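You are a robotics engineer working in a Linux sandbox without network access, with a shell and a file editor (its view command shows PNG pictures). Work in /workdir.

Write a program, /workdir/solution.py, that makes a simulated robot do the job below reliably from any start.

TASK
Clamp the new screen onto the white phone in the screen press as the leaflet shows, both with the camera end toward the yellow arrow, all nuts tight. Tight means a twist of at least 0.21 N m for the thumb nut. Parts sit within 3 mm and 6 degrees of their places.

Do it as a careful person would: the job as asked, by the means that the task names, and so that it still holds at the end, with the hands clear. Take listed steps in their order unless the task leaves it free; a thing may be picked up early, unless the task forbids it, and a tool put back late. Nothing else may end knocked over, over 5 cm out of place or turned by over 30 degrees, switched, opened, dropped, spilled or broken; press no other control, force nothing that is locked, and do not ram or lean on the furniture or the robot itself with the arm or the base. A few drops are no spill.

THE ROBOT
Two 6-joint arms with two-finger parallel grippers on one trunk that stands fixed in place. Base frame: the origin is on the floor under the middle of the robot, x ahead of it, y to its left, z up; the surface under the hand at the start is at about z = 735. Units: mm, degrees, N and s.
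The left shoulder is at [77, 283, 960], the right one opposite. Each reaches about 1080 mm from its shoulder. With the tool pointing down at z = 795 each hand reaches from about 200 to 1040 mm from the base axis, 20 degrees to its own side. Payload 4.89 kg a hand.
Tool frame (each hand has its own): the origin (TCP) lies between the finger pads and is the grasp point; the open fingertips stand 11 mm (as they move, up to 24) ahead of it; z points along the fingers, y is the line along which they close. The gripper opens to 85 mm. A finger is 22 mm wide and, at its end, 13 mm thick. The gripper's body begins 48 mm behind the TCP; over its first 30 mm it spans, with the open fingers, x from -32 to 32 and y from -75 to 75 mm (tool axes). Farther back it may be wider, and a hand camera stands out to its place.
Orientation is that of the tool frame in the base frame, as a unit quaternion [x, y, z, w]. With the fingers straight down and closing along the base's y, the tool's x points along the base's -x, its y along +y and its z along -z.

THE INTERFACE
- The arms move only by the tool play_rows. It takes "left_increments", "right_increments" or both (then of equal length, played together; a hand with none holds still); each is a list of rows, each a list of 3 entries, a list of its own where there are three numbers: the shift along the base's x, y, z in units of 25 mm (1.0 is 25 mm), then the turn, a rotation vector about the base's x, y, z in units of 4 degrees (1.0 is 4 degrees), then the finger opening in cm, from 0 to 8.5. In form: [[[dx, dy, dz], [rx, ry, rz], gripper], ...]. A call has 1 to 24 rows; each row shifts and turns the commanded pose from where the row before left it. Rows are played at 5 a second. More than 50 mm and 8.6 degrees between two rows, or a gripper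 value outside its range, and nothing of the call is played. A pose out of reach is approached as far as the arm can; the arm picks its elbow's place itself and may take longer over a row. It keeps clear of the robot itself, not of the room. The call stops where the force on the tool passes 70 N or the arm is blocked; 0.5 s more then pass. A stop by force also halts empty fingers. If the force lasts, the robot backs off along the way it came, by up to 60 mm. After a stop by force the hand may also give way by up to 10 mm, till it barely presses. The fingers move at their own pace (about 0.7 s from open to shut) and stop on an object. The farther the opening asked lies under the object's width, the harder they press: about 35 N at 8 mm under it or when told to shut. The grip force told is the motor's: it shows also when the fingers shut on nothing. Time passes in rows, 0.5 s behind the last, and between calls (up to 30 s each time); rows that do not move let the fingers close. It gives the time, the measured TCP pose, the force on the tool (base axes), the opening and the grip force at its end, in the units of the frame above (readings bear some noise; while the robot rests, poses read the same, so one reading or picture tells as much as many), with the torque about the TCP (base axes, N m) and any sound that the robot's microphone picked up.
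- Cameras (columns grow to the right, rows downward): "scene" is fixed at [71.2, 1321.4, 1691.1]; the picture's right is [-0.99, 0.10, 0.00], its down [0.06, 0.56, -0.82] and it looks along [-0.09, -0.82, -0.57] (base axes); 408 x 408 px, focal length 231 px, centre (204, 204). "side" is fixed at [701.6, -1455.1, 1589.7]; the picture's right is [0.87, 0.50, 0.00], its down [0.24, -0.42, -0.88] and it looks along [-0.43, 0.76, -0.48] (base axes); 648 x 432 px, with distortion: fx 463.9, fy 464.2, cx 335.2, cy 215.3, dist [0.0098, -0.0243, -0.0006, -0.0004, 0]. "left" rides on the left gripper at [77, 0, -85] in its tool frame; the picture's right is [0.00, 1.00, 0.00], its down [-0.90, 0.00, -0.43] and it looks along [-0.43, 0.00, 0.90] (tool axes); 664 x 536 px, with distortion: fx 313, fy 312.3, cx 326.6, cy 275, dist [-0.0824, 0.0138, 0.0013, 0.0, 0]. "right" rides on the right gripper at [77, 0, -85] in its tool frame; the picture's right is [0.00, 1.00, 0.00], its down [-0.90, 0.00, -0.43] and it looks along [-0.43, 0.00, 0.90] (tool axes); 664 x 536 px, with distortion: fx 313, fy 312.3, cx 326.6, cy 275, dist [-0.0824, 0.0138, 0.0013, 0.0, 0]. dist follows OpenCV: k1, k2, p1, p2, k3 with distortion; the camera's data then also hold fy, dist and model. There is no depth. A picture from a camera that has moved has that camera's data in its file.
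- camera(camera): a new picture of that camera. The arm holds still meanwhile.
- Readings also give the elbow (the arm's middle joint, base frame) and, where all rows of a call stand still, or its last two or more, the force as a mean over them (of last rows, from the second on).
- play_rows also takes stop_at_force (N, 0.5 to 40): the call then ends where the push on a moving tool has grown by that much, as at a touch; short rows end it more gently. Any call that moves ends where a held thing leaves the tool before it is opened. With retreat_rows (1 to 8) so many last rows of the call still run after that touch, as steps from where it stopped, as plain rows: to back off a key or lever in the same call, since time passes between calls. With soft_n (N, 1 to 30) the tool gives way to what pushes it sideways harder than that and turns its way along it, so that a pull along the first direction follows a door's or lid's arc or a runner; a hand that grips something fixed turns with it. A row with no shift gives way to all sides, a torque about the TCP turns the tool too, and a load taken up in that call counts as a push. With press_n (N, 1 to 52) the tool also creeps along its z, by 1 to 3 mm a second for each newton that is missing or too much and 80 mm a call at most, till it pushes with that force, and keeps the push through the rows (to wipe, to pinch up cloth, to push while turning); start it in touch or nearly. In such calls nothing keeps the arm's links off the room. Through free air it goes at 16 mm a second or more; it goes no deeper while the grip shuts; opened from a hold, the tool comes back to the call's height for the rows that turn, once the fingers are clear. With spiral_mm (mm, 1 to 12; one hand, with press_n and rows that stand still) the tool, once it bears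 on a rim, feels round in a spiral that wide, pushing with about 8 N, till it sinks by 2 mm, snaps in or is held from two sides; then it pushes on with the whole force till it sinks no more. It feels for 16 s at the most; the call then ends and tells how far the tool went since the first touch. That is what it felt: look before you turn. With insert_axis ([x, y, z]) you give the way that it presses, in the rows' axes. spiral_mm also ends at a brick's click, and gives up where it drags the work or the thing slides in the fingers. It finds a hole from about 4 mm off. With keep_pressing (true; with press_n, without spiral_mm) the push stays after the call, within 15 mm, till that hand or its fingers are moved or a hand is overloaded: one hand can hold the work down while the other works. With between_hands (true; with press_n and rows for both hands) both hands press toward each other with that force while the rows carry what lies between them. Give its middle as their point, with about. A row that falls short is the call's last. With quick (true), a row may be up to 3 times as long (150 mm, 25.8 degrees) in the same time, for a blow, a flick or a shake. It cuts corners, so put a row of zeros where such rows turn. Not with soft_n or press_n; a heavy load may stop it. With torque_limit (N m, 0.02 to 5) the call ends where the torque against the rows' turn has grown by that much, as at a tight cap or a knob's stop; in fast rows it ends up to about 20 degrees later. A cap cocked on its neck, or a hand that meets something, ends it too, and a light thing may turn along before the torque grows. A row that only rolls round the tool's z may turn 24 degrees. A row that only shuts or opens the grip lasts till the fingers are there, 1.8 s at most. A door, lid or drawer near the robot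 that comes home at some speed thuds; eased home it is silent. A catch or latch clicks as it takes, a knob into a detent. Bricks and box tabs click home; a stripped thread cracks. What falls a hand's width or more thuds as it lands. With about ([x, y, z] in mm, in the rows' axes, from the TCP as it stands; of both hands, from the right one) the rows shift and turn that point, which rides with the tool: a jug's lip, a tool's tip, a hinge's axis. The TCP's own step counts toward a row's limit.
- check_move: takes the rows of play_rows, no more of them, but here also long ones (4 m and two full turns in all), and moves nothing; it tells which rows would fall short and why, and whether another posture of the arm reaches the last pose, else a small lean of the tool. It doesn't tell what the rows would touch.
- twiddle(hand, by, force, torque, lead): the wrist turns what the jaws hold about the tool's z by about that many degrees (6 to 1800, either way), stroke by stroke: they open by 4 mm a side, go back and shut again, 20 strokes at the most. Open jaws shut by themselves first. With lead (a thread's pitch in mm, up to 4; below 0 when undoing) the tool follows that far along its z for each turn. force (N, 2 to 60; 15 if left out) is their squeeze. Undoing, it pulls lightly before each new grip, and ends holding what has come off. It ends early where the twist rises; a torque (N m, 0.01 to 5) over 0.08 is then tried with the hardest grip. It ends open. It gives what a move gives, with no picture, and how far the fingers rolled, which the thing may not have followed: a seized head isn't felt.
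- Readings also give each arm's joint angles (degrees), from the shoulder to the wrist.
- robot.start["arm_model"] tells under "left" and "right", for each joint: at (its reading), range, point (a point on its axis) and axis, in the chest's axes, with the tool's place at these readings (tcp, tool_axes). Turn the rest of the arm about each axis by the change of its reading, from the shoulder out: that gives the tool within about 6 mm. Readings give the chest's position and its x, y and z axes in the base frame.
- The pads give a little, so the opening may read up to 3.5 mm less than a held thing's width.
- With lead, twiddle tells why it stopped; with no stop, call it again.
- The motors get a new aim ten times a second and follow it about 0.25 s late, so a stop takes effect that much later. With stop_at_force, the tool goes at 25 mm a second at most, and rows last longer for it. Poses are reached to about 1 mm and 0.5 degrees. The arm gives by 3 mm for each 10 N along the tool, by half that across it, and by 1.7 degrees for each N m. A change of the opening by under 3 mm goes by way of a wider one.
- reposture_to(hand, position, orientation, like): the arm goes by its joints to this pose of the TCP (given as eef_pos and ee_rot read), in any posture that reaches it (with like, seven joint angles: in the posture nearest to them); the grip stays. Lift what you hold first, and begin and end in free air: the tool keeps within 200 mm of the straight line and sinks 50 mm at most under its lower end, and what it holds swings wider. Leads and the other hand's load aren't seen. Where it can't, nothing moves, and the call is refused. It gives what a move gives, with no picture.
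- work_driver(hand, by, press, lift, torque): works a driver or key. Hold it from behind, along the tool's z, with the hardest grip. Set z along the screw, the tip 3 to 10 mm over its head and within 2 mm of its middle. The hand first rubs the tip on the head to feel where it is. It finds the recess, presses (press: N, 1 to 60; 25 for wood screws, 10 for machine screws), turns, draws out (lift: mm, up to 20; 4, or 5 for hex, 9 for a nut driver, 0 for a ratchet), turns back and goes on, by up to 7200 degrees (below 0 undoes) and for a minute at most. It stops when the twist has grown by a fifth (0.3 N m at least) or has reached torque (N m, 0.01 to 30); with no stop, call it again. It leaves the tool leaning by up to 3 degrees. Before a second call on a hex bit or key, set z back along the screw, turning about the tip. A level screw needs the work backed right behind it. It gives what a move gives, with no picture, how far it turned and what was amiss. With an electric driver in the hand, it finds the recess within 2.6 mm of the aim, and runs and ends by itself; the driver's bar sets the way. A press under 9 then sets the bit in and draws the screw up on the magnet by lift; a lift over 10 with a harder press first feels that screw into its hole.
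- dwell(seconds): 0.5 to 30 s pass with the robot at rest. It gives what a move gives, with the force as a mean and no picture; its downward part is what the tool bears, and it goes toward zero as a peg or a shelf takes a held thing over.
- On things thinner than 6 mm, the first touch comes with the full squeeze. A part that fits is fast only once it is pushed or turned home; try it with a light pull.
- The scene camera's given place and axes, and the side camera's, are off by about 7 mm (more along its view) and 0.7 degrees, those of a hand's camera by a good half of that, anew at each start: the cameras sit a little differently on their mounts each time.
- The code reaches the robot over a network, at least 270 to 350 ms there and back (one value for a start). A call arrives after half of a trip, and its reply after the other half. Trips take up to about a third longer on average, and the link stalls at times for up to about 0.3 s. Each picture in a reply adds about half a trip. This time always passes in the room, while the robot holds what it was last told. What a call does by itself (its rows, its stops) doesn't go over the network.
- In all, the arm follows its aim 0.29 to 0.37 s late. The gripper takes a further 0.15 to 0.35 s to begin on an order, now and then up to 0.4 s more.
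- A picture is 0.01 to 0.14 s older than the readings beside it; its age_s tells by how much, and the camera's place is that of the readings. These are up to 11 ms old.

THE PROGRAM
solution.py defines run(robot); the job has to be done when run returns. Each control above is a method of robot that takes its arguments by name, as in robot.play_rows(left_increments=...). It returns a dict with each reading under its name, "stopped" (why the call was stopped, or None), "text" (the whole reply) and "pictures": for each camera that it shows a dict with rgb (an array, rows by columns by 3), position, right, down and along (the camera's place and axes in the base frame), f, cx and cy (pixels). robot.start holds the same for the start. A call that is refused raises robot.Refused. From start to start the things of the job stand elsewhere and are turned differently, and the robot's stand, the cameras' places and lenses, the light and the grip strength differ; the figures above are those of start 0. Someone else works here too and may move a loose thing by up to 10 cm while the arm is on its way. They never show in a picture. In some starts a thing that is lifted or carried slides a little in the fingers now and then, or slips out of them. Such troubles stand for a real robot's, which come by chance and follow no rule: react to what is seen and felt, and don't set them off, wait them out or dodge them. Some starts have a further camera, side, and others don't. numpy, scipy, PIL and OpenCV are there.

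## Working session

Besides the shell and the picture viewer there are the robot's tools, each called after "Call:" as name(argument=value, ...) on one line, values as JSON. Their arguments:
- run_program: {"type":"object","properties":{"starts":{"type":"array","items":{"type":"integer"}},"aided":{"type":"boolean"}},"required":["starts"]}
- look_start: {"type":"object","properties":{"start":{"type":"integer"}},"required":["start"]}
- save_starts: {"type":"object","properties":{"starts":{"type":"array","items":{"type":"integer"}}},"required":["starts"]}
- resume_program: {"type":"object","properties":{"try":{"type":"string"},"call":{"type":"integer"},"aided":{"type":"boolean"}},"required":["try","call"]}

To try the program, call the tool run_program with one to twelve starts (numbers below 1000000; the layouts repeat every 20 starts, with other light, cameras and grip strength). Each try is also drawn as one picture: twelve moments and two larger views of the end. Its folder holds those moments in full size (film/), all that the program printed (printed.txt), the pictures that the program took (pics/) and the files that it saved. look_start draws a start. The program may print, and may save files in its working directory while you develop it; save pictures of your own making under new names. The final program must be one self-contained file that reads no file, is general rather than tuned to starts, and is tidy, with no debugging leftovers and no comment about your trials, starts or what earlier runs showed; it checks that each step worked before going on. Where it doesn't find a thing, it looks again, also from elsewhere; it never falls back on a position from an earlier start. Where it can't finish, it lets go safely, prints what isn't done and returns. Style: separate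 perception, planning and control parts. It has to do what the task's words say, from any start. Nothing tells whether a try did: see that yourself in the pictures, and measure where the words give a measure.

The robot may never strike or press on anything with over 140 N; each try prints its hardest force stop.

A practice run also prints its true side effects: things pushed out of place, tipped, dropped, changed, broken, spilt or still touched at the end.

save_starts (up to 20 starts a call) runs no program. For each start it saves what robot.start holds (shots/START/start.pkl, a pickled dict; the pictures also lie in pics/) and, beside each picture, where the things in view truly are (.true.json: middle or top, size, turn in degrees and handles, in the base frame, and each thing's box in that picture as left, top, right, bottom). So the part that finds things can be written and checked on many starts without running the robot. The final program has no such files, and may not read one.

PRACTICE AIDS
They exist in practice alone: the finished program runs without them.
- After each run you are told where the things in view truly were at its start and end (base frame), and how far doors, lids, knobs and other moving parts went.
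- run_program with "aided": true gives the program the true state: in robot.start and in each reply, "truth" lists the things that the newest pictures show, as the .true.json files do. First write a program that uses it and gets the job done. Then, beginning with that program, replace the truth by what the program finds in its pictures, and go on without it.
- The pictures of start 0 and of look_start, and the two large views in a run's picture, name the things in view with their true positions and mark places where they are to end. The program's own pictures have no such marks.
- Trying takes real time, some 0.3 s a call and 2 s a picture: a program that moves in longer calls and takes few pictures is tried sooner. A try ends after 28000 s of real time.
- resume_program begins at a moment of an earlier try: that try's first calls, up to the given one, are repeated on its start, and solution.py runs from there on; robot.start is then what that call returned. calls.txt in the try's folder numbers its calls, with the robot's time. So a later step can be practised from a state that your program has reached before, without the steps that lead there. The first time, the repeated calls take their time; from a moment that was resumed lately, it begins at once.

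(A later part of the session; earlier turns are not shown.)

```bash
cd /workdir/dev; cat src/50_plan.py
```

```text
# =============================================================================
# Planning: seats, viewpoints, grasps, pushes, free spots and paths
# =============================================================================

TABLE_HEIGHT = 735.0        # roughly; the measured foot of the press gives the mat's exact level
HOVER_HEIGHT = 122.0        # of the TCP over the mat; the empty hand clears the press there
CLUTTER_HEIGHT = 85.0       # allowed for whatever stands around the mat
PITCHES = (-15, 15, 30)     # a leaning tool reaches nearer to the trunk than an upright one
NUT_TIPPING_STANCE = (2, 0, -30)        # offset, roll and pitch of a grasp that can stand a nut on its rim


def seats():
    """The places of all parts in the press's frame, in the leaflet's order."""
    places = {BAR: [(36, 0, 90), (-36, 0, 90)], BUFFER: [(*stud, 0) for stud in STUDS]}
    places[NUT] = places[BUFFER]
    heights = np.cumsum([kind.height for kind in PARTS])
    return [Thing(kind, Pose.level(x, y, height, yaw))
            for kind, height in zip(PARTS, heights) for x, y, yaw in places.get(kind, [(0, 0, 0)])]


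def alike_poses(thing):
    """All poses in which the thing would look and fit the same."""
    return [thing.pose.nudged([0, 0, 0, 0, 0, angle]) for angle in range(0, 360, thing.kind.symmetry)]


def viewpoint(target, heading, pitch, distance):
    """The tool pose at which the clear part of the hand camera's picture is centred on a target."""
    axes = downward(heading, pitch)
    return Pose(axes, target - axes @ (distance * CLEAR_SIGHT + CAMERA_PLACE))


def survey_viewpoints(mat, round_number):
    """For each quarter of the mat a list of tool poses, the best first; later rounds look from elsewhere."""
    frame = Pose.level(*mat.p, wrap(mat.yaw, 180))
    shift = 25 * ((round_number + 1) % 3 - 1)
    return [[viewpoint(frame.apply([x + shift, y, 0]), heading + shift, pitch, 310)
             for pitch in (10, 0, -12, -24, 22) for heading in (0, 40, -40)]
            for x, y in [(-75, -125), (-75, 125), (110, 125), (110, -125)]]


def press_viewpoints(press):
    """Three lists of tool poses that look at the press from different sides."""
    return [[viewpoint(press.p + 10 * UP, heading + swing, pitch + lean, distance)
             for lean in (0, -12, 12) for swing in (0, 30, -30)]
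            for heading, pitch, distance in [(-80, -20, 240), (0, 12, 220), (80, -20, 240)]]


class Terrain:
    """How high everything on the bench stands, less the thing that is to be moved."""

    def __init__(self, bench, without=None):
        self.bench, self.grid = bench, bench.grid
        self.on_mat = self.grid.cover(MAT.body(bench.mat))
        self.heights = bench.level - MAT.height * ~self.on_mat
        for thing in bench.ribs() + bench.press_parts() + bench.stack() + bench.loose:
            if not (thing is without or without and thing.kind is without.kind and coincide(thing, without)):
                cells = self.grid.cover(thing.body(0.8))
                tops = np.minimum(thing.top_at(self.grid.points[cells]), thing.body()[:, 2].max())
                if without and thing in bench.loose and bench.lies_on(without, thing):
                    tops = np.clip(without.top_at(self.grid.points[cells]) - without.kind.height, tops - 2, tops)
                self.heights[cells] = np.maximum(self.heights[cells], tops)
        self.near_heights = cv2.dilate(self.heights, self.grid.disc(3))
        clutter = cv2.dilate(bench.clutter.astype(np.uint8), self.grid.disc(6))
        self.depth_in_clutter = self.grid.step * cv2.distanceTransform(clutter, cv2.DIST_L2, 3)

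    def room_under(self, points):
        return (points[:, 2] - lookup(self.grid.cells(points), self.heights)).min()

    def near_miss(self, points):
        """How far the points stand below things that they pass closely."""
        return np.clip((lookup(self.grid.cells(points), self.near_heights) - points[:, 2]).max(), 0, 6)

    def intrusion(self, points):
        """How far points reach in among the things around the mat, whose heights are not known."""
        low = points[points[:, 2] < self.bench.level + CLUTTER_HEIGHT]
        return min(lookup(self.grid.cells(low), self.depth_in_clutter).max(initial=0), 25.0)

    def share_on_unexplained(self, points):
        strange = lookup(self.grid.cells(points[points[:, 2] < self.bench.level + 15]), self.bench.unexplained)
        return strange.sum() / max(len(strange), 1)

    def highest_near(self, point, radius):
        near = np.linalg.norm(self.grid.points[..., :2] - point[:2], axis=-1) < radius
        return self.heights[near].max(initial=self.bench.level + CLUTTER_HEIGHT * self.bench.clutter[near].any())

    def resting(self, thing):
        """The thing, upper side as its face, without the slight slant or gap under it that measuring leaves."""
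        pose = thing.upper_side if thing.pose.tilt > 2.5 else thing.upper_side.levelled()
        cells = self.grid.cover(thing.body())
        underside = Thing(thing.kind, pose).top_at(self.grid.points[cells]) - thing.kind.height
        gap = (underside - self.heights[cells]).min(initial=np.inf)
        return Thing(thing.kind, pose.raised(-gap) if 0 < gap < 3 else pose)

    def crowding(self):
        """From 0 to 1, how unfit each cell is for a thing to lie on: taken, or too near the trunk."""
        bench, (x, y, _) = self.bench, np.moveaxis(self.grid.points, -1, 0)
        taken = 1.0 * ((self.heights > bench.level + 1) | bench.unexplained | ~self.on_mat)
        for rib in bench.ribs():
            taken[self.grid.cover(rib.body(1))] *= 0.5
        return np.maximum(taken, np.clip((np.maximum(280, 180 + 0.6 * np.abs(y)) - x) / 100, 0, 1))


class Approach:
    """One way to put the fingertips down beside a thing. `top` is an upright tool frame where they pass the
    height of its top face; the tool leans by `pitch` about their lower corner. They go down at `opening`
    and then close to `width`; depths are those of the closed fingertips."""

    def __init__(self, thing, top, pitch, width, opening):
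        self.thing, self.face, self.top, self.width, self.opening = thing, thing.pose, top, width, opening
        self.lean = Pose(turn([0, pitch, 0])) @ Pose(p=(8 * np.sign(pitch), 0, -tip_reach(width)))
        self.swing = (tip_reach(width) - tip_reach(opening)) * np.cos(np.radians(pitch))
        self.cost = 0.1 * abs(pitch)
        self.way = np.zeros(3)      # of the fingers once they are down

    def at_depth(self, depth):
        return self.top.advanced(depth) @ self.lean

    def depth_at(self, tool):
        return (self.top.inverse() @ tool @ self.lean.inverse()).p[2]

    def hand_at(self, depth):
        return self.at_depth(depth).advanced(tip_reach(self.width)).apply(swept_by_hand(self.width, self.opening))

    def sink(self, wanted, terrain):
        """Settle on the depth, as near to the wanted one as there is room for, and count the risks."""
        shares = np.linspace(0, 1, int(np.linalg.norm(self.way) / 10) + 1)
        hand = np.vstack([self.hand_at(wanted) + share * self.way for share in shares])
        self.depth = wanted + min(0.0, terrain.room_under(hand) - 0.3)
        self.holds = self.depth > min(0.5 * self.thing.kind.height, 4.5)
        self.pose, self.standoff = self.at_depth(self.depth), self.at_depth(-6)
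        rise = max(terrain.bench.level + HOVER_HEIGHT, self.thing.pose.p[2] + 60) - self.pose.p[2]
        self.hover = self.pose.advanced(rise / self.pose.R[2, 2])
        self.failures = terrain.bench.failures_at(self.thing)
        repeats = sum(np.linalg.norm(self.pose.p - tried.p) < 7 and abs(wrap(self.pose.yaw - tried.yaw, 180)) < 20
                      for tried in self.failures)
        self.cost += (15 * max(0.0, 0.85 - self.thing.quality) + 4 * repeats + 12 * terrain.share_on_unexplained(hand)
                      + (0.25 + 0.75 * len(self.failures)) * terrain.intrusion(hand)
                      + 0.4 * terrain.near_miss(hand + (wanted - self.depth) * UP))

    def held(self):
        """The thing as it will sit in the tool's frame."""
        return Thing(self.thing.kind, self.pose.inverse() @ self.face)

    def course(self):
        """The poses that follow the hover, and one a little beyond them toward the trunk, as a margin."""
        return (self.standoff.at_height(self.hover.p[2]), self.pose.shifted((-8, 0, -8)), self.pose.shifted(self.way))


class Grasp(Approach):
    """Taking a thing from above, with the tool turned by `angle`, shifted along the thing by `offset`,
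    rolled against it by `roll`, and with the open fingers `gap` away from its sides."""

    GAP_COSTS = {6.0: 0.0, 4.0: 1.5, 2.5: 4.0, 1.5: 10.0}

    def __init__(self, thing, face, terrain, angle, offset, roll, pitch, gap):
        kind = thing.kind
        middle = face.nudged([offset, 0, -kind.height / 2, roll, 0, 0])
        lower_edge = kind.height / 2 - kind.width / 2 * np.sin(np.radians(abs(roll)))
        top = middle.nudged([0, 0, lower_edge, 0, 0, angle]) @ Pose(POINTING_DOWN)
        super().__init__(thing, top, pitch, kind.width, kind.width + 2 * gap)
        self.sink(max(kind.height - 0.5, 3.5), terrain)
        if thing.is_face_down:
            self.holds &= self.depth > kind.height - 0.5 * kind.steps[0].height     # past a nut's collar
        self.face = Thing(kind, face).turned_over().pose if thing.is_face_down else face
        self.suits_press = not pitch and abs(offset) <= (12 if kind in LAYERS else 36)     # clear of the studs
        self.cost += (10 * (1 - min(self.depth, kind.height) / kind.height) + self.GAP_COSTS[gap]
                      + 0.1 * abs(offset) + 0.3 * abs(roll) + 5 * len(self.failures)
                      + 15 * (thing.is_face_down and not can_be_tipped(self.held())))


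class Pinch(Approach):
    """Taking a flat thing that stands on edge by its two faces. The fingers come in along `line`, the z axis of
    a frame in the thing's middle plane."""

    def __init__(self, thing, terrain, line):
        track = line.apply(np.arange(-80, 20)[:, None] * UP)
        inside = within(thing.kind.outline, thing.pose.inverse().apply(track)) > 0
        super().__init__(thing, Pose(line.R, track[inside.argmax()]), 0, thing.kind.height, thing.kind.height + 20)
        self.sink(14.0, terrain)
        self.holds = inside.any() and self.depth > 8
        self.cost += 0.1 * line.tilt + 0.1 * np.linalg.norm(line.p - thing.middle) + 0.5 * (14 - self.depth)


class Push(Approach):
    """Shoving a thing along `way` with the shut fingers, which reach `depth` below `height` behind it."""

    def __init__(self, thing, terrain, way, height, depth, heading, pitch):
        body, ahead = thing.body(), way / np.linalg.norm(way)
        super().__init__(thing, Pose(downward(heading), (*body.mean(0)[:2], height)), pitch, 0.0, 0.0)
        hand = self.hand_at(depth)
        overlap = (hand[hand[:, 2] < body[:, 2].max() + 2] @ ahead).max() - (body @ ahead).min()
        self.top, self.way = self.top.shifted(-(overlap + 4) * ahead), way + 4 * ahead
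        self.sink(depth, terrain)


def grasps_of(thing, bench, awkward=False):
    """The grasps of a thing that leave its neighbours alone; if asked for, also leaning and far-out ones."""
    terrain, kind = Terrain(bench, thing), thing.kind
    face, slant = terrain.resting(thing).pose, np.degrees(np.arcsin(thing.upper_side.R[2, 1]))
    rolls = [0.0] + (np.clip([-slant / 2, -slant], -15, 15).tolist() if kind in LAYERS and abs(slant) > 2.5 else [])
    near, far = ([0], [-4, 0, 4]) if kind.is_round else (range(-36, 37, 4), range(-48, 49, 8))
    stances = set(itertools.product(near, rolls, [0]))
    if awkward:
        stances.update([NUT_TIPPING_STANCE] if kind is NUT and thing.is_face_down else [])
        stances.update(itertools.product(far, [0], PITCHES))
        stances.update(itertools.product(far, rolls + [-12, -6, 6, 12] * (not kind.is_round), [0]))
    grasps = []
    for angle, stance in itertools.product(range(0, 360, min(kind.symmetry, 180)), sorted(stances)):
        options = [Grasp(thing, face, terrain, angle, *stance, gap) for gap in Grasp.GAP_COSTS]
        grasps += sorted((grasp for grasp in options if grasp.holds), key=lambda grasp: grasp.cost)[:1]
    return grasps


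def pinches_of(thing, bench):
    terrain, pinches = Terrain(bench, thing), []
    for angle, offset, side in itertools.product(range(0, 360, 30), (0, 30, -30), (90, -90)):
        line = Pose(thing.pose.R @ turn(angle * UP) @ turn([side, 0, 0]), thing.middle)
        if line.R[2, 2] < 0 and line.tilt < 55:
            pinches.append(Pinch(thing, terrain, line.nudged([offset, 0, 0, 0, 0, 0])))
            pinches[-1].cost += 2 * bool(angle % 90)
    return [pinch for pinch in pinches if pinch.holds]


def pushes_along(way, thing, terrain, height, depth):
    bearing = np.degrees(np.arctan2(way[1], way[0]))
    pushes = [Push(thing, terrain, way, height, depth, bearing + angle, pitch)
              for angle in (0, 90, 180, 270) for pitch in (0, *PITCHES)]
    return [push for push in pushes if push.holds]


def pushes_of(thing, bench):
    """The shoves that slide a clearly seen thing over the mat, the cheaper the more room it has afterward."""
    kind, terrain, pushes = thing.kind, Terrain(bench, thing), []
    face = terrain.resting(thing)
    for angle, distance in itertools.product(range(0, 360, 45 if kind.is_round else 90), (35, 60)):
        ahead = turn([0, 0, thing.pose.yaw + angle])[:, 0]
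        way, corners = distance * ahead, thing.body()
        if thing.quality >= FAIR_QUALITY and within(MAT.body(bench.mat)[:4, :2], thing.pose.p + way) > 30:
            passed = terrain.crowding[bench.grid.cover(np.vstack([corners, corners + way]))].mean()
            around = terrain.crowding[bench.grid.cover(thing.body(15) + way)].mean()
            rear = thing.pose.p + ahead * ((corners - thing.pose.p) @ ahead).min()
            for push in pushes_along(way, thing, terrain, face.top_at(rear), max(kind.height - 1, 3.5)):
                push.cost += 6 + 15 * (passed + around)
                pushes.append(push)
    return pushes


def topplings_of(thing, bench):
    """The shoves at its highest part that tip a thing on edge over, so that it lies face up."""
    axis = thing.pose.R[:, 2] * [1, 1, 0]
    top, terrain = thing.body()[:, 2].max(), Terrain(bench, thing)
    return [push for side in ((-1,) if thing.kind.back else (-1, 1))
            for push in pushes_along(24 * side * axis / np.linalg.norm(axis), thing, terrain, top, 7.0)]


def ways_to_shift(thing, bench):
    if thing.pose.tilt <= STEEP:
        return grasps_of(thing, bench, awkward=True) + pushes_of(thing, bench)
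    if thing.kind.is_round:
        return topplings_of(thing, bench)
    return pinches_of(thing, bench) + (topplings_of(thing, bench) if thing.pose.tilt > 75 else [])


def laid_flat(held):
    """A held thing's pose in the tool frame once it is let go and its sideways slant has fallen flat."""
    normal = held.pose.R[:, 2]
    roll = np.arctan2(normal[1], -normal[2])
    middle = held.pose.advanced(-held.kind.height / 2).p + held.kind.width / 2 * abs(np.sin(roll)) * UP
    return Pose(turn([-np.degrees(roll), 0, 0]) @ held.pose.R, middle).advanced(held.kind.height / 2)


def tool_poses_for(held, place):
    """The tool poses that put a held thing in a place."""
    return [pose @ laid_flat(held).inverse() for pose in alike_poses(place)]


def lean_to_lay_flat(held):
    """How far the tool would have to lean for a held thing to lie flat and face up."""
    return np.degrees(np.arccos(np.clip(-held.pose.R[2, 2], -1, 1)))


def can_be_tipped(held):
    """Whether a thing that cannot be laid face up reaches far enough ahead to be stood on edge and let fall.
    A small one does only if the camera ends up on top of the hand."""
    lean, normal = lean_to_lay_flat(held), held.pose.R[:, 2]
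    ahead = held.middle @ (UP - normal[2] * normal)
    needed = 0.0 if held.kind.is_round and normal[0] > 0 else 31.0
    return STEEP < lean < 120 or 120 <= lean < 155 and ahead > needed * np.sin(np.radians(lean))


def tipping_pose(held, place):
    """The tool pose that stands a held thing on its far edge, from where it falls face up into a place."""
    flat = place @ held.pose.inverse()
    ahead = flat.R[:, 2] * [1, 1, 0] / np.linalg.norm(flat.R[:2, 2])
    edge = place.p + ahead * ((held.kind.body(place) - place.p) @ ahead).max() - held.kind.height * UP
    tipping = turn(np.cross(UP, ahead) * min(lean_to_lay_flat(held) - STEEP, 80))
    return Pose(tipping, edge) @ flat.shifted(-edge)


def open_hand(pose, width, extra):
    """The points of the hand at a tool pose, as it opens from a width."""
    return pose.advanced(tip_reach(width)).apply(swept_by_hand(width, min(width + extra, FULL_OPENING)))


def clears_hand(pose, width, terrain):
    """Whether the hand behind the fingertips, holding a part and then letting go, touches nothing."""
    hand = open_hand(pose, width, 9)
    return terrain.room_under(hand[(hand - pose.p) @ pose.R[:, 2] < tip_reach(width) - 12]) > 0


def poses_to_let_go(held, width, spot, terrain):
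    """The tool poses at which a held thing can be left on a spot: face up, if the hold allows that."""
    places, poses = [spot, spot.nudged(HALF_TURN)], []
    if not can_be_tipped(held):
        held = held.turned_over() if lean_to_lay_flat(held) > 90 else held
        poses = [pose for place in places for pose in tool_poses_for(held, Thing(held.kind, place))]
        return [pose for pose in poses
                if clears_hand(pose, width, terrain) and not terrain.intrusion(open_hand(pose, width, 9))]
    for pose in (tipping_pose(held, place) for place in places):
        wrist = pose.apply(np.vstack([lifted(circle(50), -back) for back in range(100, 300, 6)]))
        arm_shadow = [pose.advanced(-back).at_height(spot.p[2]).p for back in (0, 80, 160, 240)]
        lack = max(0.0, -terrain.room_under(np.vstack([open_hand(pose, width, 25), wrist])))
        if lack < 0.2 * held.kind.length and not terrain.intrusion(np.array(arm_shadow)):
            poses.append(pose.raised(lack))
    return poses


def cheapest(options, arm):
    """Of options (added cost, approach, seat or None) the best approach that the arm can make, with its seat."""
    def is_refused(pose):
        return any(np.linalg.norm(pose.p - other.p) < 12 and abs(wrap(pose.yaw - other.yaw)) < 20
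                   and np.linalg.norm(pose.R[:, 2] - other.R[:, 2]) < 0.07 for other in refused)

    def gets_to(seat, grasp):
        return any(arm.reaches(goal) and arm.reaches(goal.raised(70)) for goal in tool_poses_for(grasp.held(), seat))

    refused = []
    for _, plan, seat in sorted(options, key=lambda option: option[0] + option[1].cost + arm.effort(option[1].hover)):
        if not is_refused(plan.pose) and arm.reaches(plan.pose) and (seat is None or gets_to(seat, plan)):
            if arm.way_to(plan.hover, *plan.course()):
                return plan, seat
            refused.append(plan.pose)
    return None, None


def uppermost(thing, bench):
    """The thing itself, or what lies on top of it."""
    things = [thing]
    for _ in range(3):
        things = [upper for lower in things for upper in bench.covers(lower) or [lower]]
    return things


def obstacles_to(kind, bench):
    """What might be moved so that a part of the kind can be taken, each with the cost of that detour."""
    def strange_area_around(thing):
        return bench.unexplained[bench.grid.cover(thing.body(20))].sum()

    def crowds(other):
        return max(part.overlap(other, 25)[0] for part in parts)

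    parts = bench.next_of_kind(kind)
    ranked = [(8, part) for part in parts]
    if parts:
        ranked += zip(itertools.count(14), sorted(filter(crowds, bench.loose), key=crowds, reverse=True))
    if all(part.is_overturned for part in parts):       # it may lie hidden under a layer
        layers = sorted((thing for thing in bench.loose if thing.kind in LAYERS), key=strange_area_around, reverse=True)
        ranked += zip(itertools.count(40 if parts else 8, 8), layers)
    return {upper: detour for detour, thing in ranked[::-1] for upper in uppermost(thing, bench)}


def next_move(seat, arm, bench, moved):
    """The best grasp of a part for the seat, and that seat; else a way to shift the part or something in
    its way, and None. `moved` lists the kinds that were shifted for this seat already."""
    parts = bench.next_of_kind(seat.kind)
    options = [(0, grasp, seat) for part in parts if not (part.is_overturned or bench.covers(part))
               for grasp in grasps_of(part, bench) if grasp.suits_press]
    easy = cheapest([option for option in options if option[1].cost < 9], arm)
    if easy[0]:
        return easy
    options = [option for option in options if option[1].cost >= 9]
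    for thing, detour in obstacles_to(seat.kind, bench).items():
        repeats = moved.count(thing.kind)
        if repeats < thing.kind.count + 2 * bool(parts):
            options += [(detour + 3 * repeats, plan, None) for plan in ways_to_shift(thing, bench)]
    return cheapest(options, arm)


def free_spots(kind, origin, terrain):
    """Places on the mat with room for a thing and the fingers, away from where it lay; best first."""
    bench, grid = terrain.bench, terrain.grid
    crowding = np.maximum(terrain.crowding, grid.cover(kind.body(origin, 5)))
    way = np.linalg.norm(grid.points[..., :2] - (origin.p[:2] + bench.mat.p[:2]) / 2, axis=-1)
    window, spots = Grid(grid.frame, (180, 180), grid.step), []
    for yaw in range(0, 180, 45 if kind.is_round else 15):
        frame = grid.frame.nudged([0, 0, 0, 0, 0, yaw])
        fingers = frame.apply(lifted(rounded_box(40, kind.width + 50, 0), 0))
        cost = cv2.filter2D(crowding, -1, window.cover(kind.body(frame, 6)) + 0.3 * window.cover(fingers)) + 0.1 * way
        limit = cost.min() + 40
        while cost.min() < limit:
            best = np.unravel_index(cost.argmin(), cost.shape)
            spots.append((cost[best], Pose(frame.R, (*grid.points[best][:2], bench.level + kind.height))))
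            cv2.circle(cost, (int(best[1]), int(best[0])), int(50 / grid.step), float(limit), -1)
    return [pose for _, pose in sorted(spots, key=lambda pair: pair[0])]


def carrying_path(straight, hang, terrain):
    """A straight path raised in one arch over all that stands near it; `hang` is the load's reach below the TCP."""
    heights = np.array([terrain.highest_near(pose.p, 95) + hang + 10 for pose in straight])
    heights[[0, -1]] = np.maximum(heights[[0, -1]], [straight[0].p[2], straight[-1].p[2]])
    heights = np.minimum(np.maximum.accumulate(heights), np.maximum.accumulate(heights[::-1])[::-1])
    for k in range(len(heights) - 2, 0, -1):
        heights[k] = max(heights[k], heights[k + 1] - 15)
    return [pose.at_height(height) for pose, height in zip(straight, heights)]
```

```bash
cd /workdir/dev; cat src/60_control.py
```

```text
# =============================================================================
# Control: one arm
# =============================================================================

class Setback(Exception):
    """A step did not work as planned."""


class Chain:
    """Kinematics of one arm, to judge reach and to unwind the wrist the right way round."""

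    def __init__(self, model, chest):
        self.rest = np.array(model["at"], float)
        self.limits = np.array(model["range"], float)
        self.axes = np.array(model["axis"], float) @ chest.R.T
        self.points = chest.apply(model["point"])
        self.tool = chest @ Pose(np.array(model["tool_axes"]).T, model["tcp"])
        self.moving = self.limits[:, 1] > self.limits[:, 0]

    def forward(self, joints):
        """The tool's pose, its Jacobian (mm and degrees for each degree) and the places of the joints."""
        link, axes, points = Pose(), [], []
        for axis, point, angle in zip(self.axes, self.points, joints - self.rest):
            axes.append(link.R @ axis)
            points.append(link.apply(point))
            rotation = turn(axis * angle)
            link = link @ Pose(rotation, point - rotation @ point)
        tool = link @ self.tool
        return tool, np.c_[np.radians(np.cross(axes, tool.p - np.array(points))), axes].T, np.array(points)

    def solve(self, goal, margin=4.0):
        """Joint angles for the goal in the starting posture; None if it is out of reach or brings the wrist low."""
        joints = self.rest.copy()
        joints[-1] += self.axes[-1, 2] * wrap(goal.yaw - self.tool.yaw)
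        for _ in range(40):
            tool, jacobian, places = self.forward(joints)
            miss = np.r_[goal.p - tool.p, turn_vector(goal.R @ tool.R.T)]
            if np.abs(miss).max() < 0.5:
                joints[-1] = wrap(joints[-1])
                room = np.minimum(joints - self.limits[:, 0], self.limits[:, 1] - joints)
                wrist_is_high = places[-3:-1, 2].min() > max(goal.p[2] + 60, TABLE_HEIGHT + 150)
                return joints if room[self.moving].min() > margin and wrist_is_high else None
            step = np.linalg.solve(jacobian.T @ jacobian + 0.01 * np.eye(len(joints)), jacobian.T @ miss)
            joints = joints + step / max(1.0, np.abs(step).max() / 15)
        return None

    def spin(self, joints_from, joints_to):
        """The turn about the vertical that the first and the last joint make together."""
        change = joints_to - joints_from
        return change[0] * self.axes[0, 2] + change[-1] * self.axes[-1, 2]


class Arm:
    """Moves one hand and keeps track of its commanded pose and of what it holds."""

    ROWS_PER_CALL = 24
    LOAD_LOST = "left the tool"

    def __init__(self, robot, side):
        self.robot, self.side = robot, side
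        start = robot.start
        self.read(start)
        self.aim = self.pose
        self.asked_opening = min(self.opening, FULL_OPENING)
        self.held = None        # posed in the tool frame
        self.held_width = 0.0
        chest = Pose(np.array(start["chest axes"]).T, start["chest position"])
        self.chain = Chain(start["arm_model"][side], chest)
        self.mount = Mount(start["pictures"][side], self.pose)

    def read(self, reply):
        side = self.side
        self.reply = reply
        self.pose = Pose(Rotation.from_quat(reply[side + "_ee_rot"]).as_matrix(), reply[side + "_eef_pos"])
        self.force = np.array(reply[side + "_contact_force"], float)
        self.opening = float(reply[side + "_grip_width"])
        self.squeeze = float(reply[side + "_gripper_force"])
        self.joints = np.array(reply[side + "_joint angles"], float)

    def view_of(self, picture):
        return View(picture, self.pose, self.opening, self.mount)

    def look(self):
        reply = self.robot.camera(camera=self.side)
        return self.view_of(reply["pictures"][self.side])

    def load(self):
        """The held thing in the base frame."""
        return Thing(self.held.kind, self.pose @ self.held.pose)

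    def grips(self, width):
        return -4 < self.opening - width < 3

    def reaches(self, pose):
        return self.chain.solve(pose) is not None

    def commands(self, thing):
        """Whether the arm gets over a thing with reach to spare."""
        outward = (thing.middle - self.chain.points[0]) * [1, 1, 0]
        heading, beyond = np.degrees(np.arctan2(outward[1], outward[0])), 40 * outward / np.linalg.norm(outward)
        return self.reaches(Pose(downward(heading), thing.middle + beyond).raised(HOVER_HEIGHT + 20))

    def is_near(self, pose):
        return np.linalg.norm((pose.p - self.aim.p)[:2]) < 25 and abs(wrap(pose.yaw - self.aim.yaw)) < 25

    def effort(self, pose):
        """A cost for a pose that is far away or winds the wrist up."""
        outward = pose.p - self.chain.points[0]
        wrist = wrap(pose.heading - np.degrees(np.arctan2(outward[1], outward[0])))
        return (wrist / 120) ** 2 + np.linalg.norm(pose.p - self.aim.p) / 500 - 1.5 * self.is_near(pose)

    def waypoints(self, goals, step=40.0, angle=8.0):
        """Poses along straight lines through the goals, with the wrist turning the way it can."""
        poses, joints = [self.aim], self.joints
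        for goal in goals:
            start = poses[-1]
            spin = wrap(goal.yaw - start.yaw)
            solved = self.chain.solve(goal, margin=-10)
            if solved is not None:
                spin += 360 * round((self.chain.spin(joints, solved) - spin) / 360)
                joints = solved
            lean = turn_vector(turn(-spin * UP) @ goal.R @ start.R.T)
            count = np.ceil(max(np.linalg.norm(goal.p - start.p) / step, (abs(spin) + np.linalg.norm(lean)) / angle, 1))
            poses += [Pose(turn(share * spin * UP) @ turn(share * lean) @ start.R, start.p + share * (goal.p - start.p))
                      for share in np.arange(1, count + 1) / count]
        return poses

    def rows(self, poses):
        return [[((b.p - a.p) / 25).tolist(), (turn_vector(b.R @ a.R.T) / 4).tolist(), self.asked_opening / 10]
                for a, b in zip(poses, poses[1:])]

    def can_follow(self, *goals):
        """Whether the robot itself finds the way through the goals in reach and clear of its body."""
        rows = self.rows(self.waypoints(goals, 150, 45))[:self.ROWS_PER_CALL]
        return not any("fall short" in key for key in self.robot.check_move(**{self.side + "_increments": rows}))

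    def play(self, poses, **options):
        """Pass through the poses, one a row; tells whether all rows ran."""
        rows = self.rows(poses)
        for first in range(0, len(rows), self.ROWS_PER_CALL):
            chunk = {self.side + "_increments": rows[first:first + self.ROWS_PER_CALL]}
            self.read(self.robot.play_rows(**chunk, **options))
            reason = self.reply["stopped"] or ""
            self.aim = self.pose if reason else poses[-1]
            if self.held and (self.LOAD_LOST in reason or not self.grips(self.held_width)):
                kind, self.held, self.aim = self.held.kind, None, self.pose
                raise Setback(f"the {kind.name} slipped out of the fingers")
            if reason:
                return False
        return True

    def move(self, *goals, step=40.0):
        """Go through the goals in free air, `step` mm a row."""
        poses = self.waypoints(goals, step)
        for _ in range(3):
            if self.play(poses + poses[-1:]):
                distance, angle = self.aim.gap_to(self.pose)
                if distance < 10 and angle < 4:
                    return self.trim()
                poses = [self.aim] * 3
            elif self.LOAD_LOST in self.reply["stopped"]:       # late word of a slip; the hand is free
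                poses = self.waypoints(goals, step)
            else:
                raise Setback(f"the {self.side} arm was stopped: {self.reply['stopped']}")
        self.aim = self.pose
        raise Setback(f"the {self.side} arm fell short of its goal")

    def trim(self):
        """Take half of the motors' standing error into the aim, so that the next move makes it good."""
        if np.linalg.norm(self.force) < 2.5:
            half_turn = turn(turn_vector(self.aim.R.T @ self.pose.R) / 2)
            self.aim = Pose(self.aim.R @ half_turn, (self.aim.p + self.pose.p) / 2)

    def way_to(self, goal, *onward):
        """The corners of a way to the goal that keeps to the higher of its two ends, or else of the straight
        one; None if the arm can follow neither, and go on from there as given."""
        height = max(self.aim.p[2], goal.p[2])
        ways = [self.aim.at_height(height), goal.at_height(height), goal], [goal]
        return next((way for way in ways if self.can_follow(*way, *onward)), None)

    def travel(self, goal):
        """Go to a pose in free air; tells whether there was a way."""
        way = self.way_to(goal)
        if way:
            self.move(*way)
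        return bool(way)

    def settle(self, goal, tolerance=0.45):
        """Come to rest at the goal as exactly as the motors allow; the height may be off twice as far."""
        for _ in range(6):
            if np.linalg.norm((self.pose.p - goal.p) * [1, 1, 0.5]) < tolerance and goal.gap_to(self.pose)[1] < 0.8:
                return
            self.move(goal, step=10)
        if goal.gap_to(self.pose)[0] > 3.5:
            raise Setback(f"the {self.side} arm does not come to its goal")

    def feel(self, goal, force, step=2.0, expected_within=0.0):
        """Go slowly toward the goal until something is touched; tells whether it was. A jolt of the arm feels
        like a touch too, so it takes two stops in one place, or one as near to the goal as was expected."""
        for _ in range(5):
            before = self.pose
            touched = not self.play(self.waypoints([goal], step), stop_at_force=force)
            self.trim()
            if not touched or before.gap_to(self.pose)[0] < 1 or goal.gap_to(self.pose)[0] < expected_within:
                break
        return touched

    def feel_for_hole(self):
        self.play([self.aim] * 5, press_n=10, spiral_mm=3)
        self.aim = self.pose

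    def grip(self, opening):
        self.asked_opening = opening
        self.play([self.aim] * 4)

    def twiddle(self, angle, torque):
        """Turn a nut down its thread; gives how far the fingers rolled and the twist at which they stopped, or 0."""
        reply = self.robot.twiddle(hand=self.side, by=angle, lead=THREAD_PITCH, torque=torque,
                                   force=max(15.0, 130 * torque))
        self.read(reply)
        self.aim, self.held = self.pose, None
        self.asked_opening = min(self.opening, FULL_OPENING)
        rolled, reason = abs(float(reply["fingers rolled"])), reply["stopped"] or ""
        slipped_at = re.search(r"at about ([\d.]+) N m", reason)
        if slipped_at:
            return rolled, float(slipped_at[1])
        if "twist" in reason:
            return rolled, torque
        if reason or rolled < 1:
            raise Setback(f"the thumb nut could not be turned: {reason}")
        return rolled, 0.0
```

```bash
cd /workdir/dev; cat src/70_job.py
```

```text
# =============================================================================
# Control: looking, handling and the job itself
# =============================================================================

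HIGH = 1070.0               # a height of the TCP that clears all on the table


def locate_mat(robot, arms):
    """The mat's rough pose from the first pictures; if they do not show it, the hands look around."""
    pictures = robot.start["pictures"]
    views = [View(pictures["scene"])] + [arm.view_of(pictures[arm.side]) for arm in arms]
    for arm, heading in itertools.product(arms, (0, 60, -60, 0)):
        mat = find_mat(views, TABLE_HEIGHT + MAT.height)
        if mat:
            return mat
        arm.move(Pose(downward(heading), arm.aim.p))
        views.append(arm.look())
    raise Setback("the mat with the press is not to be seen")


def stations(arm):
    """An arm's pose beside the mat, and the one so far out that its shoulder is turned away from the mat too."""
    side = np.sign(arm.chain.points[0, 1])
    return Pose(downward(0), (480, 600 * side, HIGH)), Pose(downward(90 * side), (100, 880 * side, HIGH))


def park(arm):
    raised = Pose(downward(0), (np.clip(arm.aim.p[0], 450, 600), arm.aim.p[1], max(arm.aim.p[2], 890)))
    arm.move(raised, raised.at_height(HIGH), *stations(arm))


class Scout:
    """Takes the hand's camera around and keeps the bench up to date."""

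    def __init__(self, arm, bench):
        self.arm, self.bench, self.rounds = arm, bench, 0

    def look_from(self, choices):
        """A view from the first reachable pose of each list."""
        views = [self.arm.look() for poses in choices if any(map(self.arm.travel, filter(self.arm.reaches, poses)))]
        return views or [self.arm.look()]

    def survey(self):
        """Look the whole mat over, and the press from three sides."""
        bench, mount = self.bench, self.arm.mount
        self.arm.asked_opening = FULL_OPENING
        for _ in range(4):
            views = self.look_from(survey_viewpoints(bench.mat, self.rounds))
            self.rounds += 1
            if not bench.find_press(views):
                bench.lay_mat(find_mat(views, bench.level) or bench.mat)
                continue
            views += self.look_from(press_viewpoints(bench.press))
            if bench.measure_press(views) if mount.calibrated else bench.calibrate(mount, views):
                bench.measure_mat(views)
                bench.loose = [thing for thing in bench.loose if thing.quality > 0.8]
                bench.update(views)
                bench.find_lost()
                return
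        raise Setback("the press is not to be seen")

    def glance(self):
        """Bring what the camera sees from here up to date."""
        view, bench = self.arm.look(), self.bench
        if share_in_sight(Thing(PRESS, bench.press), view) > 0.7 and not bench.measure_press([view]):
            raise Setback("the press is not where it was")
        bench.update([view])

    def check_seat(self, seat):
        """Look down on a seat; gives the part in it."""
        view = self.arm.look()
        part = self.bench.placed(seat).body(0.5)
        seen = self.bench.measure_press([view], [part]) and self.bench.seen_in(seat, [view])
        if not seen:
            raise Setback(f"the {seat.kind.name} is not seen in its place")
        return seen


class Handler:
    """What the hand does with the parts."""

    def __init__(self, arm, bench):
        self.arm, self.bench = arm, bench

    def hover(self, plan):
        self.arm.asked_opening = max(plan.opening, 30.0)
        if not self.arm.travel(plan.hover):
            raise Setback(f"the arm finds no way to the {plan.thing.kind.name}")

    def rise(self):
        """Straight up, slowly at first, until the hand clears the press."""
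        arm, height = self.arm, self.bench.level + HOVER_HEIGHT
        if arm.aim.p[2] < height + 20:
            steps = [arm.aim.raised(6), arm.aim.raised(12), arm.aim.raised(24)]
            arm.move(*steps, arm.aim.at_height(max(height, arm.aim.p[2] + 45)))

    def reach_down(self, plan):
        """Put the fingers down beside the thing; where they cannot go deep, feel for what it lies on."""
        arm, name, shallow = self.arm, plan.thing.kind.name, plan.depth < 3.4
        if arm.asked_opening != plan.opening:
            arm.grip(plan.opening)
        arm.move(plan.standoff.at_height(arm.aim.p[2]))
        if arm.feel(plan.standoff, 5, step=4):
            raise Setback(f"the hand met something on its way down to the {name}")
        arm.settle(plan.standoff, 0.7)
        if arm.feel(plan.at_depth(plan.depth + shallow * (plan.swing + 3.5)), 4):
            if plan.depth_at(arm.pose) - plan.swing < min(0.4 * plan.depth, plan.depth - 2):
                raise Setback(f"the fingers did not get down beside the {name}")
            bite = 1.0 if shallow and plan.swing else -0.2
            arm.move(arm.pose.shifted((bite - plan.swing) * plan.top.R[:, 2]))
        elif abs(plan.depth_at(arm.pose) - plan.depth) > 0.8:
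            arm.move(plan.pose)

    def pick(self, grasp):
        arm, kind = self.arm, grasp.thing.kind
        self.bench.failures.append((grasp.thing, grasp.pose))      # until it has worked
        self.reach_down(grasp)
        arm.grip(max(grasp.width - 9, 0.0))
        if not arm.grips(grasp.width):
            arm.grip(grasp.opening)
            raise Setback(f"the fingers did not close on the {kind.name}")
        held = Thing(kind, Pose(grasp.held().pose.R, arm.pose.inverse().apply(grasp.face.p)))
        arm.held, arm.held_width = Thing(kind, held.pose.shifted(held.middle * [0, -1, 0])), grasp.width
        if arm.feel(grasp.pose.raised(10), 12, step=4):
            arm.held = None
            arm.grip(grasp.opening)
            raise Setback(f"the {kind.name} does not come up")
        self.bench.loose.remove(grasp.thing)
        self.bench.failures.pop()

    def shove(self, push):
        """Push a thing along the mat, or over; it stops at whatever resists."""
        arm, thing = self.arm, push.thing
        self.bench.failures.append((thing, push.pose))      # counts for as long as the thing lies there
        self.reach_down(push)
        start = arm.aim
        arm.feel(start.shifted(push.way), 12, step=4)
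        thing.pose = thing.pose.shifted(0.9 * (arm.aim.p - start.p))
        arm.move(arm.aim.shifted(-3 * push.way / np.linalg.norm(push.way)))
        self.rise()
        arm.grip(FULL_OPENING)

    def carry(self, goals, rise, terrain):
        """Take the held thing to at least `rise` above the best of the tool poses; gives that pose."""
        arm = self.arm
        for goal in sorted(goals, key=arm.effort):
            above = goal.raised(rise)
            if arm.reaches(goal) and arm.reaches(above):
                hang = max(pose.p[2] - arm.held.kind.body(pose @ arm.held.pose)[:, 2].min() for pose in (arm.aim, goal))
                hang = max(hang, tip_reach(arm.opening)) + 0.05 * arm.held.kind.length      # a long part may droop
                path = carrying_path(arm.waypoints([above], 35), hang, terrain)
                if arm.can_follow(*path[::4], goal):
                    arm.move(*path)
                    return goal
        return None

    def release(self):
        """Let go and rise; a thing that is to tip over gets room for that first."""
        arm = self.arm
        tipping, arm.held = can_be_tipped(arm.held), None
        arm.grip(min(arm.held_width + (25 if tipping else 9), FULL_OPENING))
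        if tipping:
            arm.move(arm.aim.advanced(-60), step=8)
        self.rise()

    def lay_down(self, height):
        """Lower the held thing onto whatever is below it, expected with the TCP at `height`, and let go."""
        arm = self.arm
        if not arm.feel(arm.aim.at_height(height + 12), 4, step=4):
            arm.feel(arm.aim.at_height(height - 4), 4)
        self.bench.loose.append(Thing(arm.held.kind, arm.load().pose, MIN_QUALITY))
        self.release()

    def set_aside(self, origin, rise=18.0):
        """Lay the held thing down on a free spot of the mat, away from `origin`."""
        held, terrain = self.arm.held, Terrain(self.bench)
        rise = CLUTTER_HEIGHT if can_be_tipped(held) else rise
        for spot in free_spots(held.kind, origin, terrain):
            goal = self.carry(poses_to_let_go(held, self.arm.held_width, spot, terrain), rise, terrain)
            if goal:
                return self.lay_down(goal.p[2])
        raise Setback(f"there is no room to lay the {held.kind.name} down")

    def measure_load(self, view):
        """The held part as a view shows it."""
        kind, expected = self.arm.held.kind, self.arm.load().pose
        spread = (4, 1, 1, 1, 2, 3) if kind.is_round else (5, 1.5, 4, 4, 5, 2)
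        seen = fit_pose(kind, expected, [view], spread, WIDE[1:])
        if seen.quality < 0.7:
            seen = clearest([seen, fit_pose(kind, expected, [view], LOOSE, (16, 11) + WIDE)])
        return seen

    def aim_at(self, seat):
        """Measure the held part and the press in one picture; gives the tool pose that seats the part."""
        arm, bench, kind = self.arm, self.bench, seat.kind
        view = arm.look()
        seen = self.measure_load(view)
        if seen.quality < 0.55:
            raise Setback(f"the {kind.name} is not seen in the fingers")
        arm.held = Thing(kind, arm.pose.inverse() @ seen.pose)
        if not bench.measure_press([view], [seen.body(1)]):
            raise Setback("the press is not where it was")
        goal = min(tool_poses_for(arm.held, bench.placed(seat)), key=lambda pose: pose.gap_to(arm.pose)[1])
        if goal.tilt < 2:
            goal = Pose(downward(goal.heading), goal.p)
            goal = goal.shifted(bench.placed(seat).pose.p - goal.apply(laid_flat(arm.held).p))
        if not clears_hand(goal, kind.width, Terrain(bench)):
            raise Setback(f"the {kind.name} sits too far askew in the fingers")
        return goal

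    def catches_on_guides(self, height):
        """Lower a layer by `height` to between the guides; tells whether one of them tipped it in the fingers."""
        arm = self.arm
        arm.feel(arm.aim.raised(-height), 10)
        seen = self.measure_load(arm.look())
        return abs(turn_vector(arm.load().pose.R.T @ seen.pose.R)[1]) > 2.5

    def push_home(self, goal, enough):
        """Lower the held part until at most `enough` is left, or as far as it goes; gives what is left."""
        self.arm.feel(self.arm.aim.at_height(goal.p[2] - 2.5), 10, expected_within=enough + 2.5)
        return self.arm.pose.p[2] - goal.p[2]

    def insert(self, seat):
        """Bring the held part into its seat, a nut onto its thread; the fingers keep hold of it."""
        arm, bench, kind = self.arm, self.bench, seat.kind
        bottom = seat.pose.p[2] - kind.height
        entry = (GUIDE.height if kind in LAYERS else STUD.height) - bottom + 2
        if not self.carry(tool_poses_for(arm.held, bench.placed(seat)), STUD.height - bottom + 7, Terrain(bench)):
            raise Setback(f"the arm cannot bring the {kind.name} to its place")
        goal = self.aim_at(seat)
        for attempt in range(4):
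            if kind in LAYERS or attempt or goal.tilt > 2 or np.linalg.norm((goal.p - arm.pose.p)[:2]) > 4:
                arm.move(goal.at_height(max(arm.aim.p[2], goal.p[2] + entry + 2)), goal.raised(entry + 2), step=15)
                goal = self.aim_at(seat)
            arm.settle(goal.raised(entry))
            if not (kind is SCREEN and self.catches_on_guides(entry - 6)):
                fingertips = goal.apply([(x, 0, tip_reach(kind.width)) for x in (-11, 11)])[:, 2].min()
                home = THREAD_ENTRY if kind is NUT else max(0.0, bench.press.p[2] + bottom - fingertips)
                left = self.push_home(goal, home + 1.5)
                if attempt and left > max(home + 2.5, entry - 6):
                    arm.feel_for_hole()
                    left = self.push_home(goal, home + 1.5)
                if left < home + 2.5:
                    return
            arm.move(arm.aim.at_height(goal.p[2] + entry + 2), step=6)
        raise Setback(f"the {kind.name} does not go into its place")

    def screw(self, depth, torque):
        """Turn the nut between the fingers down by `depth`, or until it resists with the torque,
        and rise from it. Gives the twist that was reached."""
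        wanted, turned, twists = 360 * depth / THREAD_PITCH, 0.0, [0.0]
        while wanted - turned > 20 and max(twists) < torque and np.count_nonzero(twists) < 3:
            rolled, twist = self.arm.twiddle(min(wanted - turned, 1800), torque)
            turned += rolled
            twists.append(twist)
        self.rise()
        return max(twists)


class Job:
    """The leaflet's steps in their order, each checked and, if need be, tried again."""

    ATTEMPTS = 8
    SNUG, ENOUGH, TIGHT = 0.08, 0.23, 0.3       # N m
    STAYED_PUT = 0.7        # a nut that goes down by less hardly eases its neighbours

    def __init__(self, robot, arms, bench):
        self.robot, self.bench, self.seats = robot, bench, seats()
        self.employ(*(arms[::-1] if bench.mat.p[1] > 0 else arms))

    def employ(self, arm, idle):
        self.arm, self.idle = arm, idle
        self.scout, self.hand = Scout(arm, self.bench), Handler(arm, self.bench)

    def choose_arm(self, *groups):
        """Change arms if only the idle one commands a thing of a group; the earlier groups decide."""
        working, idle = ([any(map(arm.commands, things)) for things in groups] for arm in (self.arm, self.idle))
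        if idle > working:
            park(self.arm)
            self.employ(self.idle, self.arm)
            self.arm.move(stations(self.arm)[0])
            self.scout.survey()

    def run(self):
        park(self.idle)
        for seat in self.seats:
            self.persist(self.fit_nut if seat.kind is NUT else self.fit_part, seat)
        self.tighten_nuts()

    def left_undone(self):
        empty = [seat for seat in self.seats if seat not in self.bench.mounted]
        return [f"fit the {seat.kind.name}" for seat in empty] + ["tighten the nuts"]

    def persist(self, step, seat):
        """Do a step; after a setback, take stock and begin it anew."""
        for attempt in range(self.ATTEMPTS):
            try:
                if attempt:
                    self.take_stock(seat)
                return step(seat)
            except (Setback, self.robot.Refused) as setback:
                print(f"Setback with the {seat.kind.name}: {setback}")
        raise Setback(f"no success with the {seat.kind.name} in {self.ATTEMPTS} attempts")

    def get_clear(self):
        """Empty the hand and take it up from the bench."""
        arm = self.arm
        if arm.squeeze > 8 and not arm.held:
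            arm.grip(min(arm.opening + 9, FULL_OPENING))
        self.hand.rise()
        if arm.held:
            self.hand.set_aside(self.bench.press, rise=CLUTTER_HEIGHT)

    def take_stock(self, seat):
        """Get clear and look everything over; the part may have dropped into its seat, or anywhere."""
        bench = self.bench
        self.get_clear()
        self.scout.survey()
        if seat not in bench.mounted and bench.seen_in(seat, bench.views):
            bench.mount(seat)

    def fetch(self, seat):
        """Take the part for a seat in hand, first moving whatever is in its way."""
        bench, moved, surveyed, looked = self.bench, [], False, False
        for _ in range(24):
            if not bench.of_kind(seat.kind) and not surveyed:
                self.scout.survey()
                surveyed = True
            wanted = [thing for part in bench.next_of_kind(seat.kind) for thing in uppermost(part, bench)]
            self.choose_arm(wanted, [bench.placed(seat)])
            plan, leads_to_seat = next_move(bench.placed(seat), self.arm, bench, moved)
            if plan is None:
                break
            if not (looked and self.arm.is_near(plan.hover)):
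                self.hand.hover(plan)
                self.scout.glance()
                looked = True
            elif leads_to_seat:
                return self.hand.pick(plan)
            else:
                self.shift(plan)
                moved, surveyed, looked = moved + [plan.thing.kind], plan.thing.is_overturned, False
        raise Setback("it is not to be found within reach")

    def shift(self, plan):
        """Move a thing elsewhere or turn it face up, and see how it lies then."""
        if isinstance(plan, Push):
            self.hand.shove(plan)
        else:
            self.hand.pick(plan)
            self.hand.set_aside(plan.thing.pose)
        if plan.thing.is_overturned:
            self.scout.survey()
        else:
            self.scout.glance()

    def fit_part(self, seat):
        if seat not in self.bench.mounted:
            self.fetch(seat)
            self.hand.insert(seat)
            self.hand.release()
            self.scout.check_seat(seat)
            self.bench.mount(seat)

    def fit_nut(self, seat):
        """Run a nut down until it nearly bears; any farther, it would lever up the bar's other end."""
        if seat not in self.bench.mounted:
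            self.fetch(seat)
            self.hand.insert(seat)
            self.hand.screw(THREAD_ENTRY - 0.4, self.SNUG)
        else:
            self.hand.hover(self.grasp_on(self.bench.placed(seat)))
        for _ in range(3):
            nut = self.scout.check_seat(seat)
            self.bench.mount(seat)
            height = nut.pose.p[2] - self.bench.placed(seat).pose.p[2]
            if height < 2.2:
                return
            self.turn_nut(nut, min(height, THREAD_ENTRY) - 1, self.SNUG)
        raise Setback("it does not run down its thread")

    def grasp_on(self, nut):
        grasps = grasps_of(Thing(NUT, nut.pose.levelled()), self.bench)
        grasp, _ = cheapest([(0, grasp, None) for grasp in grasps], self.arm)
        if grasp is None:
            raise Setback("the fingers have no room beside it")
        return grasp

    def turn_nut(self, nut, depth, torque):
        self.hand.reach_down(self.grasp_on(nut))
        return self.hand.screw(depth, torque)

    def tighten(self, seat):
        """Turn a mounted nut tight; gives how far it is seen to have gone down."""
        self.choose_arm([self.bench.placed(seat)])
        self.hand.hover(self.grasp_on(self.bench.placed(seat)))
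        nut = self.scout.check_seat(seat)
        twist = self.turn_nut(nut, 4.0, self.TIGHT)
        if twist < self.ENOUGH:
            raise Setback(f"it does not draw tight, but turns at {twist:.2f} N m")
        return nut.pose.p[2] - self.scout.check_seat(seat).pose.p[2]

    def tighten_nuts(self):
        """Go round crosswise until no nut gives any more, since each one eases its neighbours."""
        nuts = [seat for seat in self.seats if seat.kind is NUT]
        for _ in range(5):
            if max([self.persist(self.tighten, seat) for seat in nuts]) < self.STAYED_PUT:
                return
        raise Setback("the nuts keep giving")

    def withdraw(self):
        """Leave the bench with empty hands."""
        try:
            self.get_clear()
        except Setback:
            if self.arm.held:
                self.hand.lay_down(self.bench.level + 10)
        park(self.arm)


def run(robot):
    job = None
    try:
        arms = [Arm(robot, "right"), Arm(robot, "left")]
        job = Job(robot, arms, Bench(locate_mat(robot, arms)))
        job.run()
        print("The screen is clamped onto the phone and all four nuts are tight.")
    except (Setback, robot.Refused) as setback:
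        print(f"Stopped: {setback}. Not done: {', '.join(job.left_undone()) if job else 'the whole job'}.")
    try:
        if job:
            job.withdraw()
    except (Setback, robot.Refused) as setback:
        print(f"The hand could not be drawn back: {setback}.")
```

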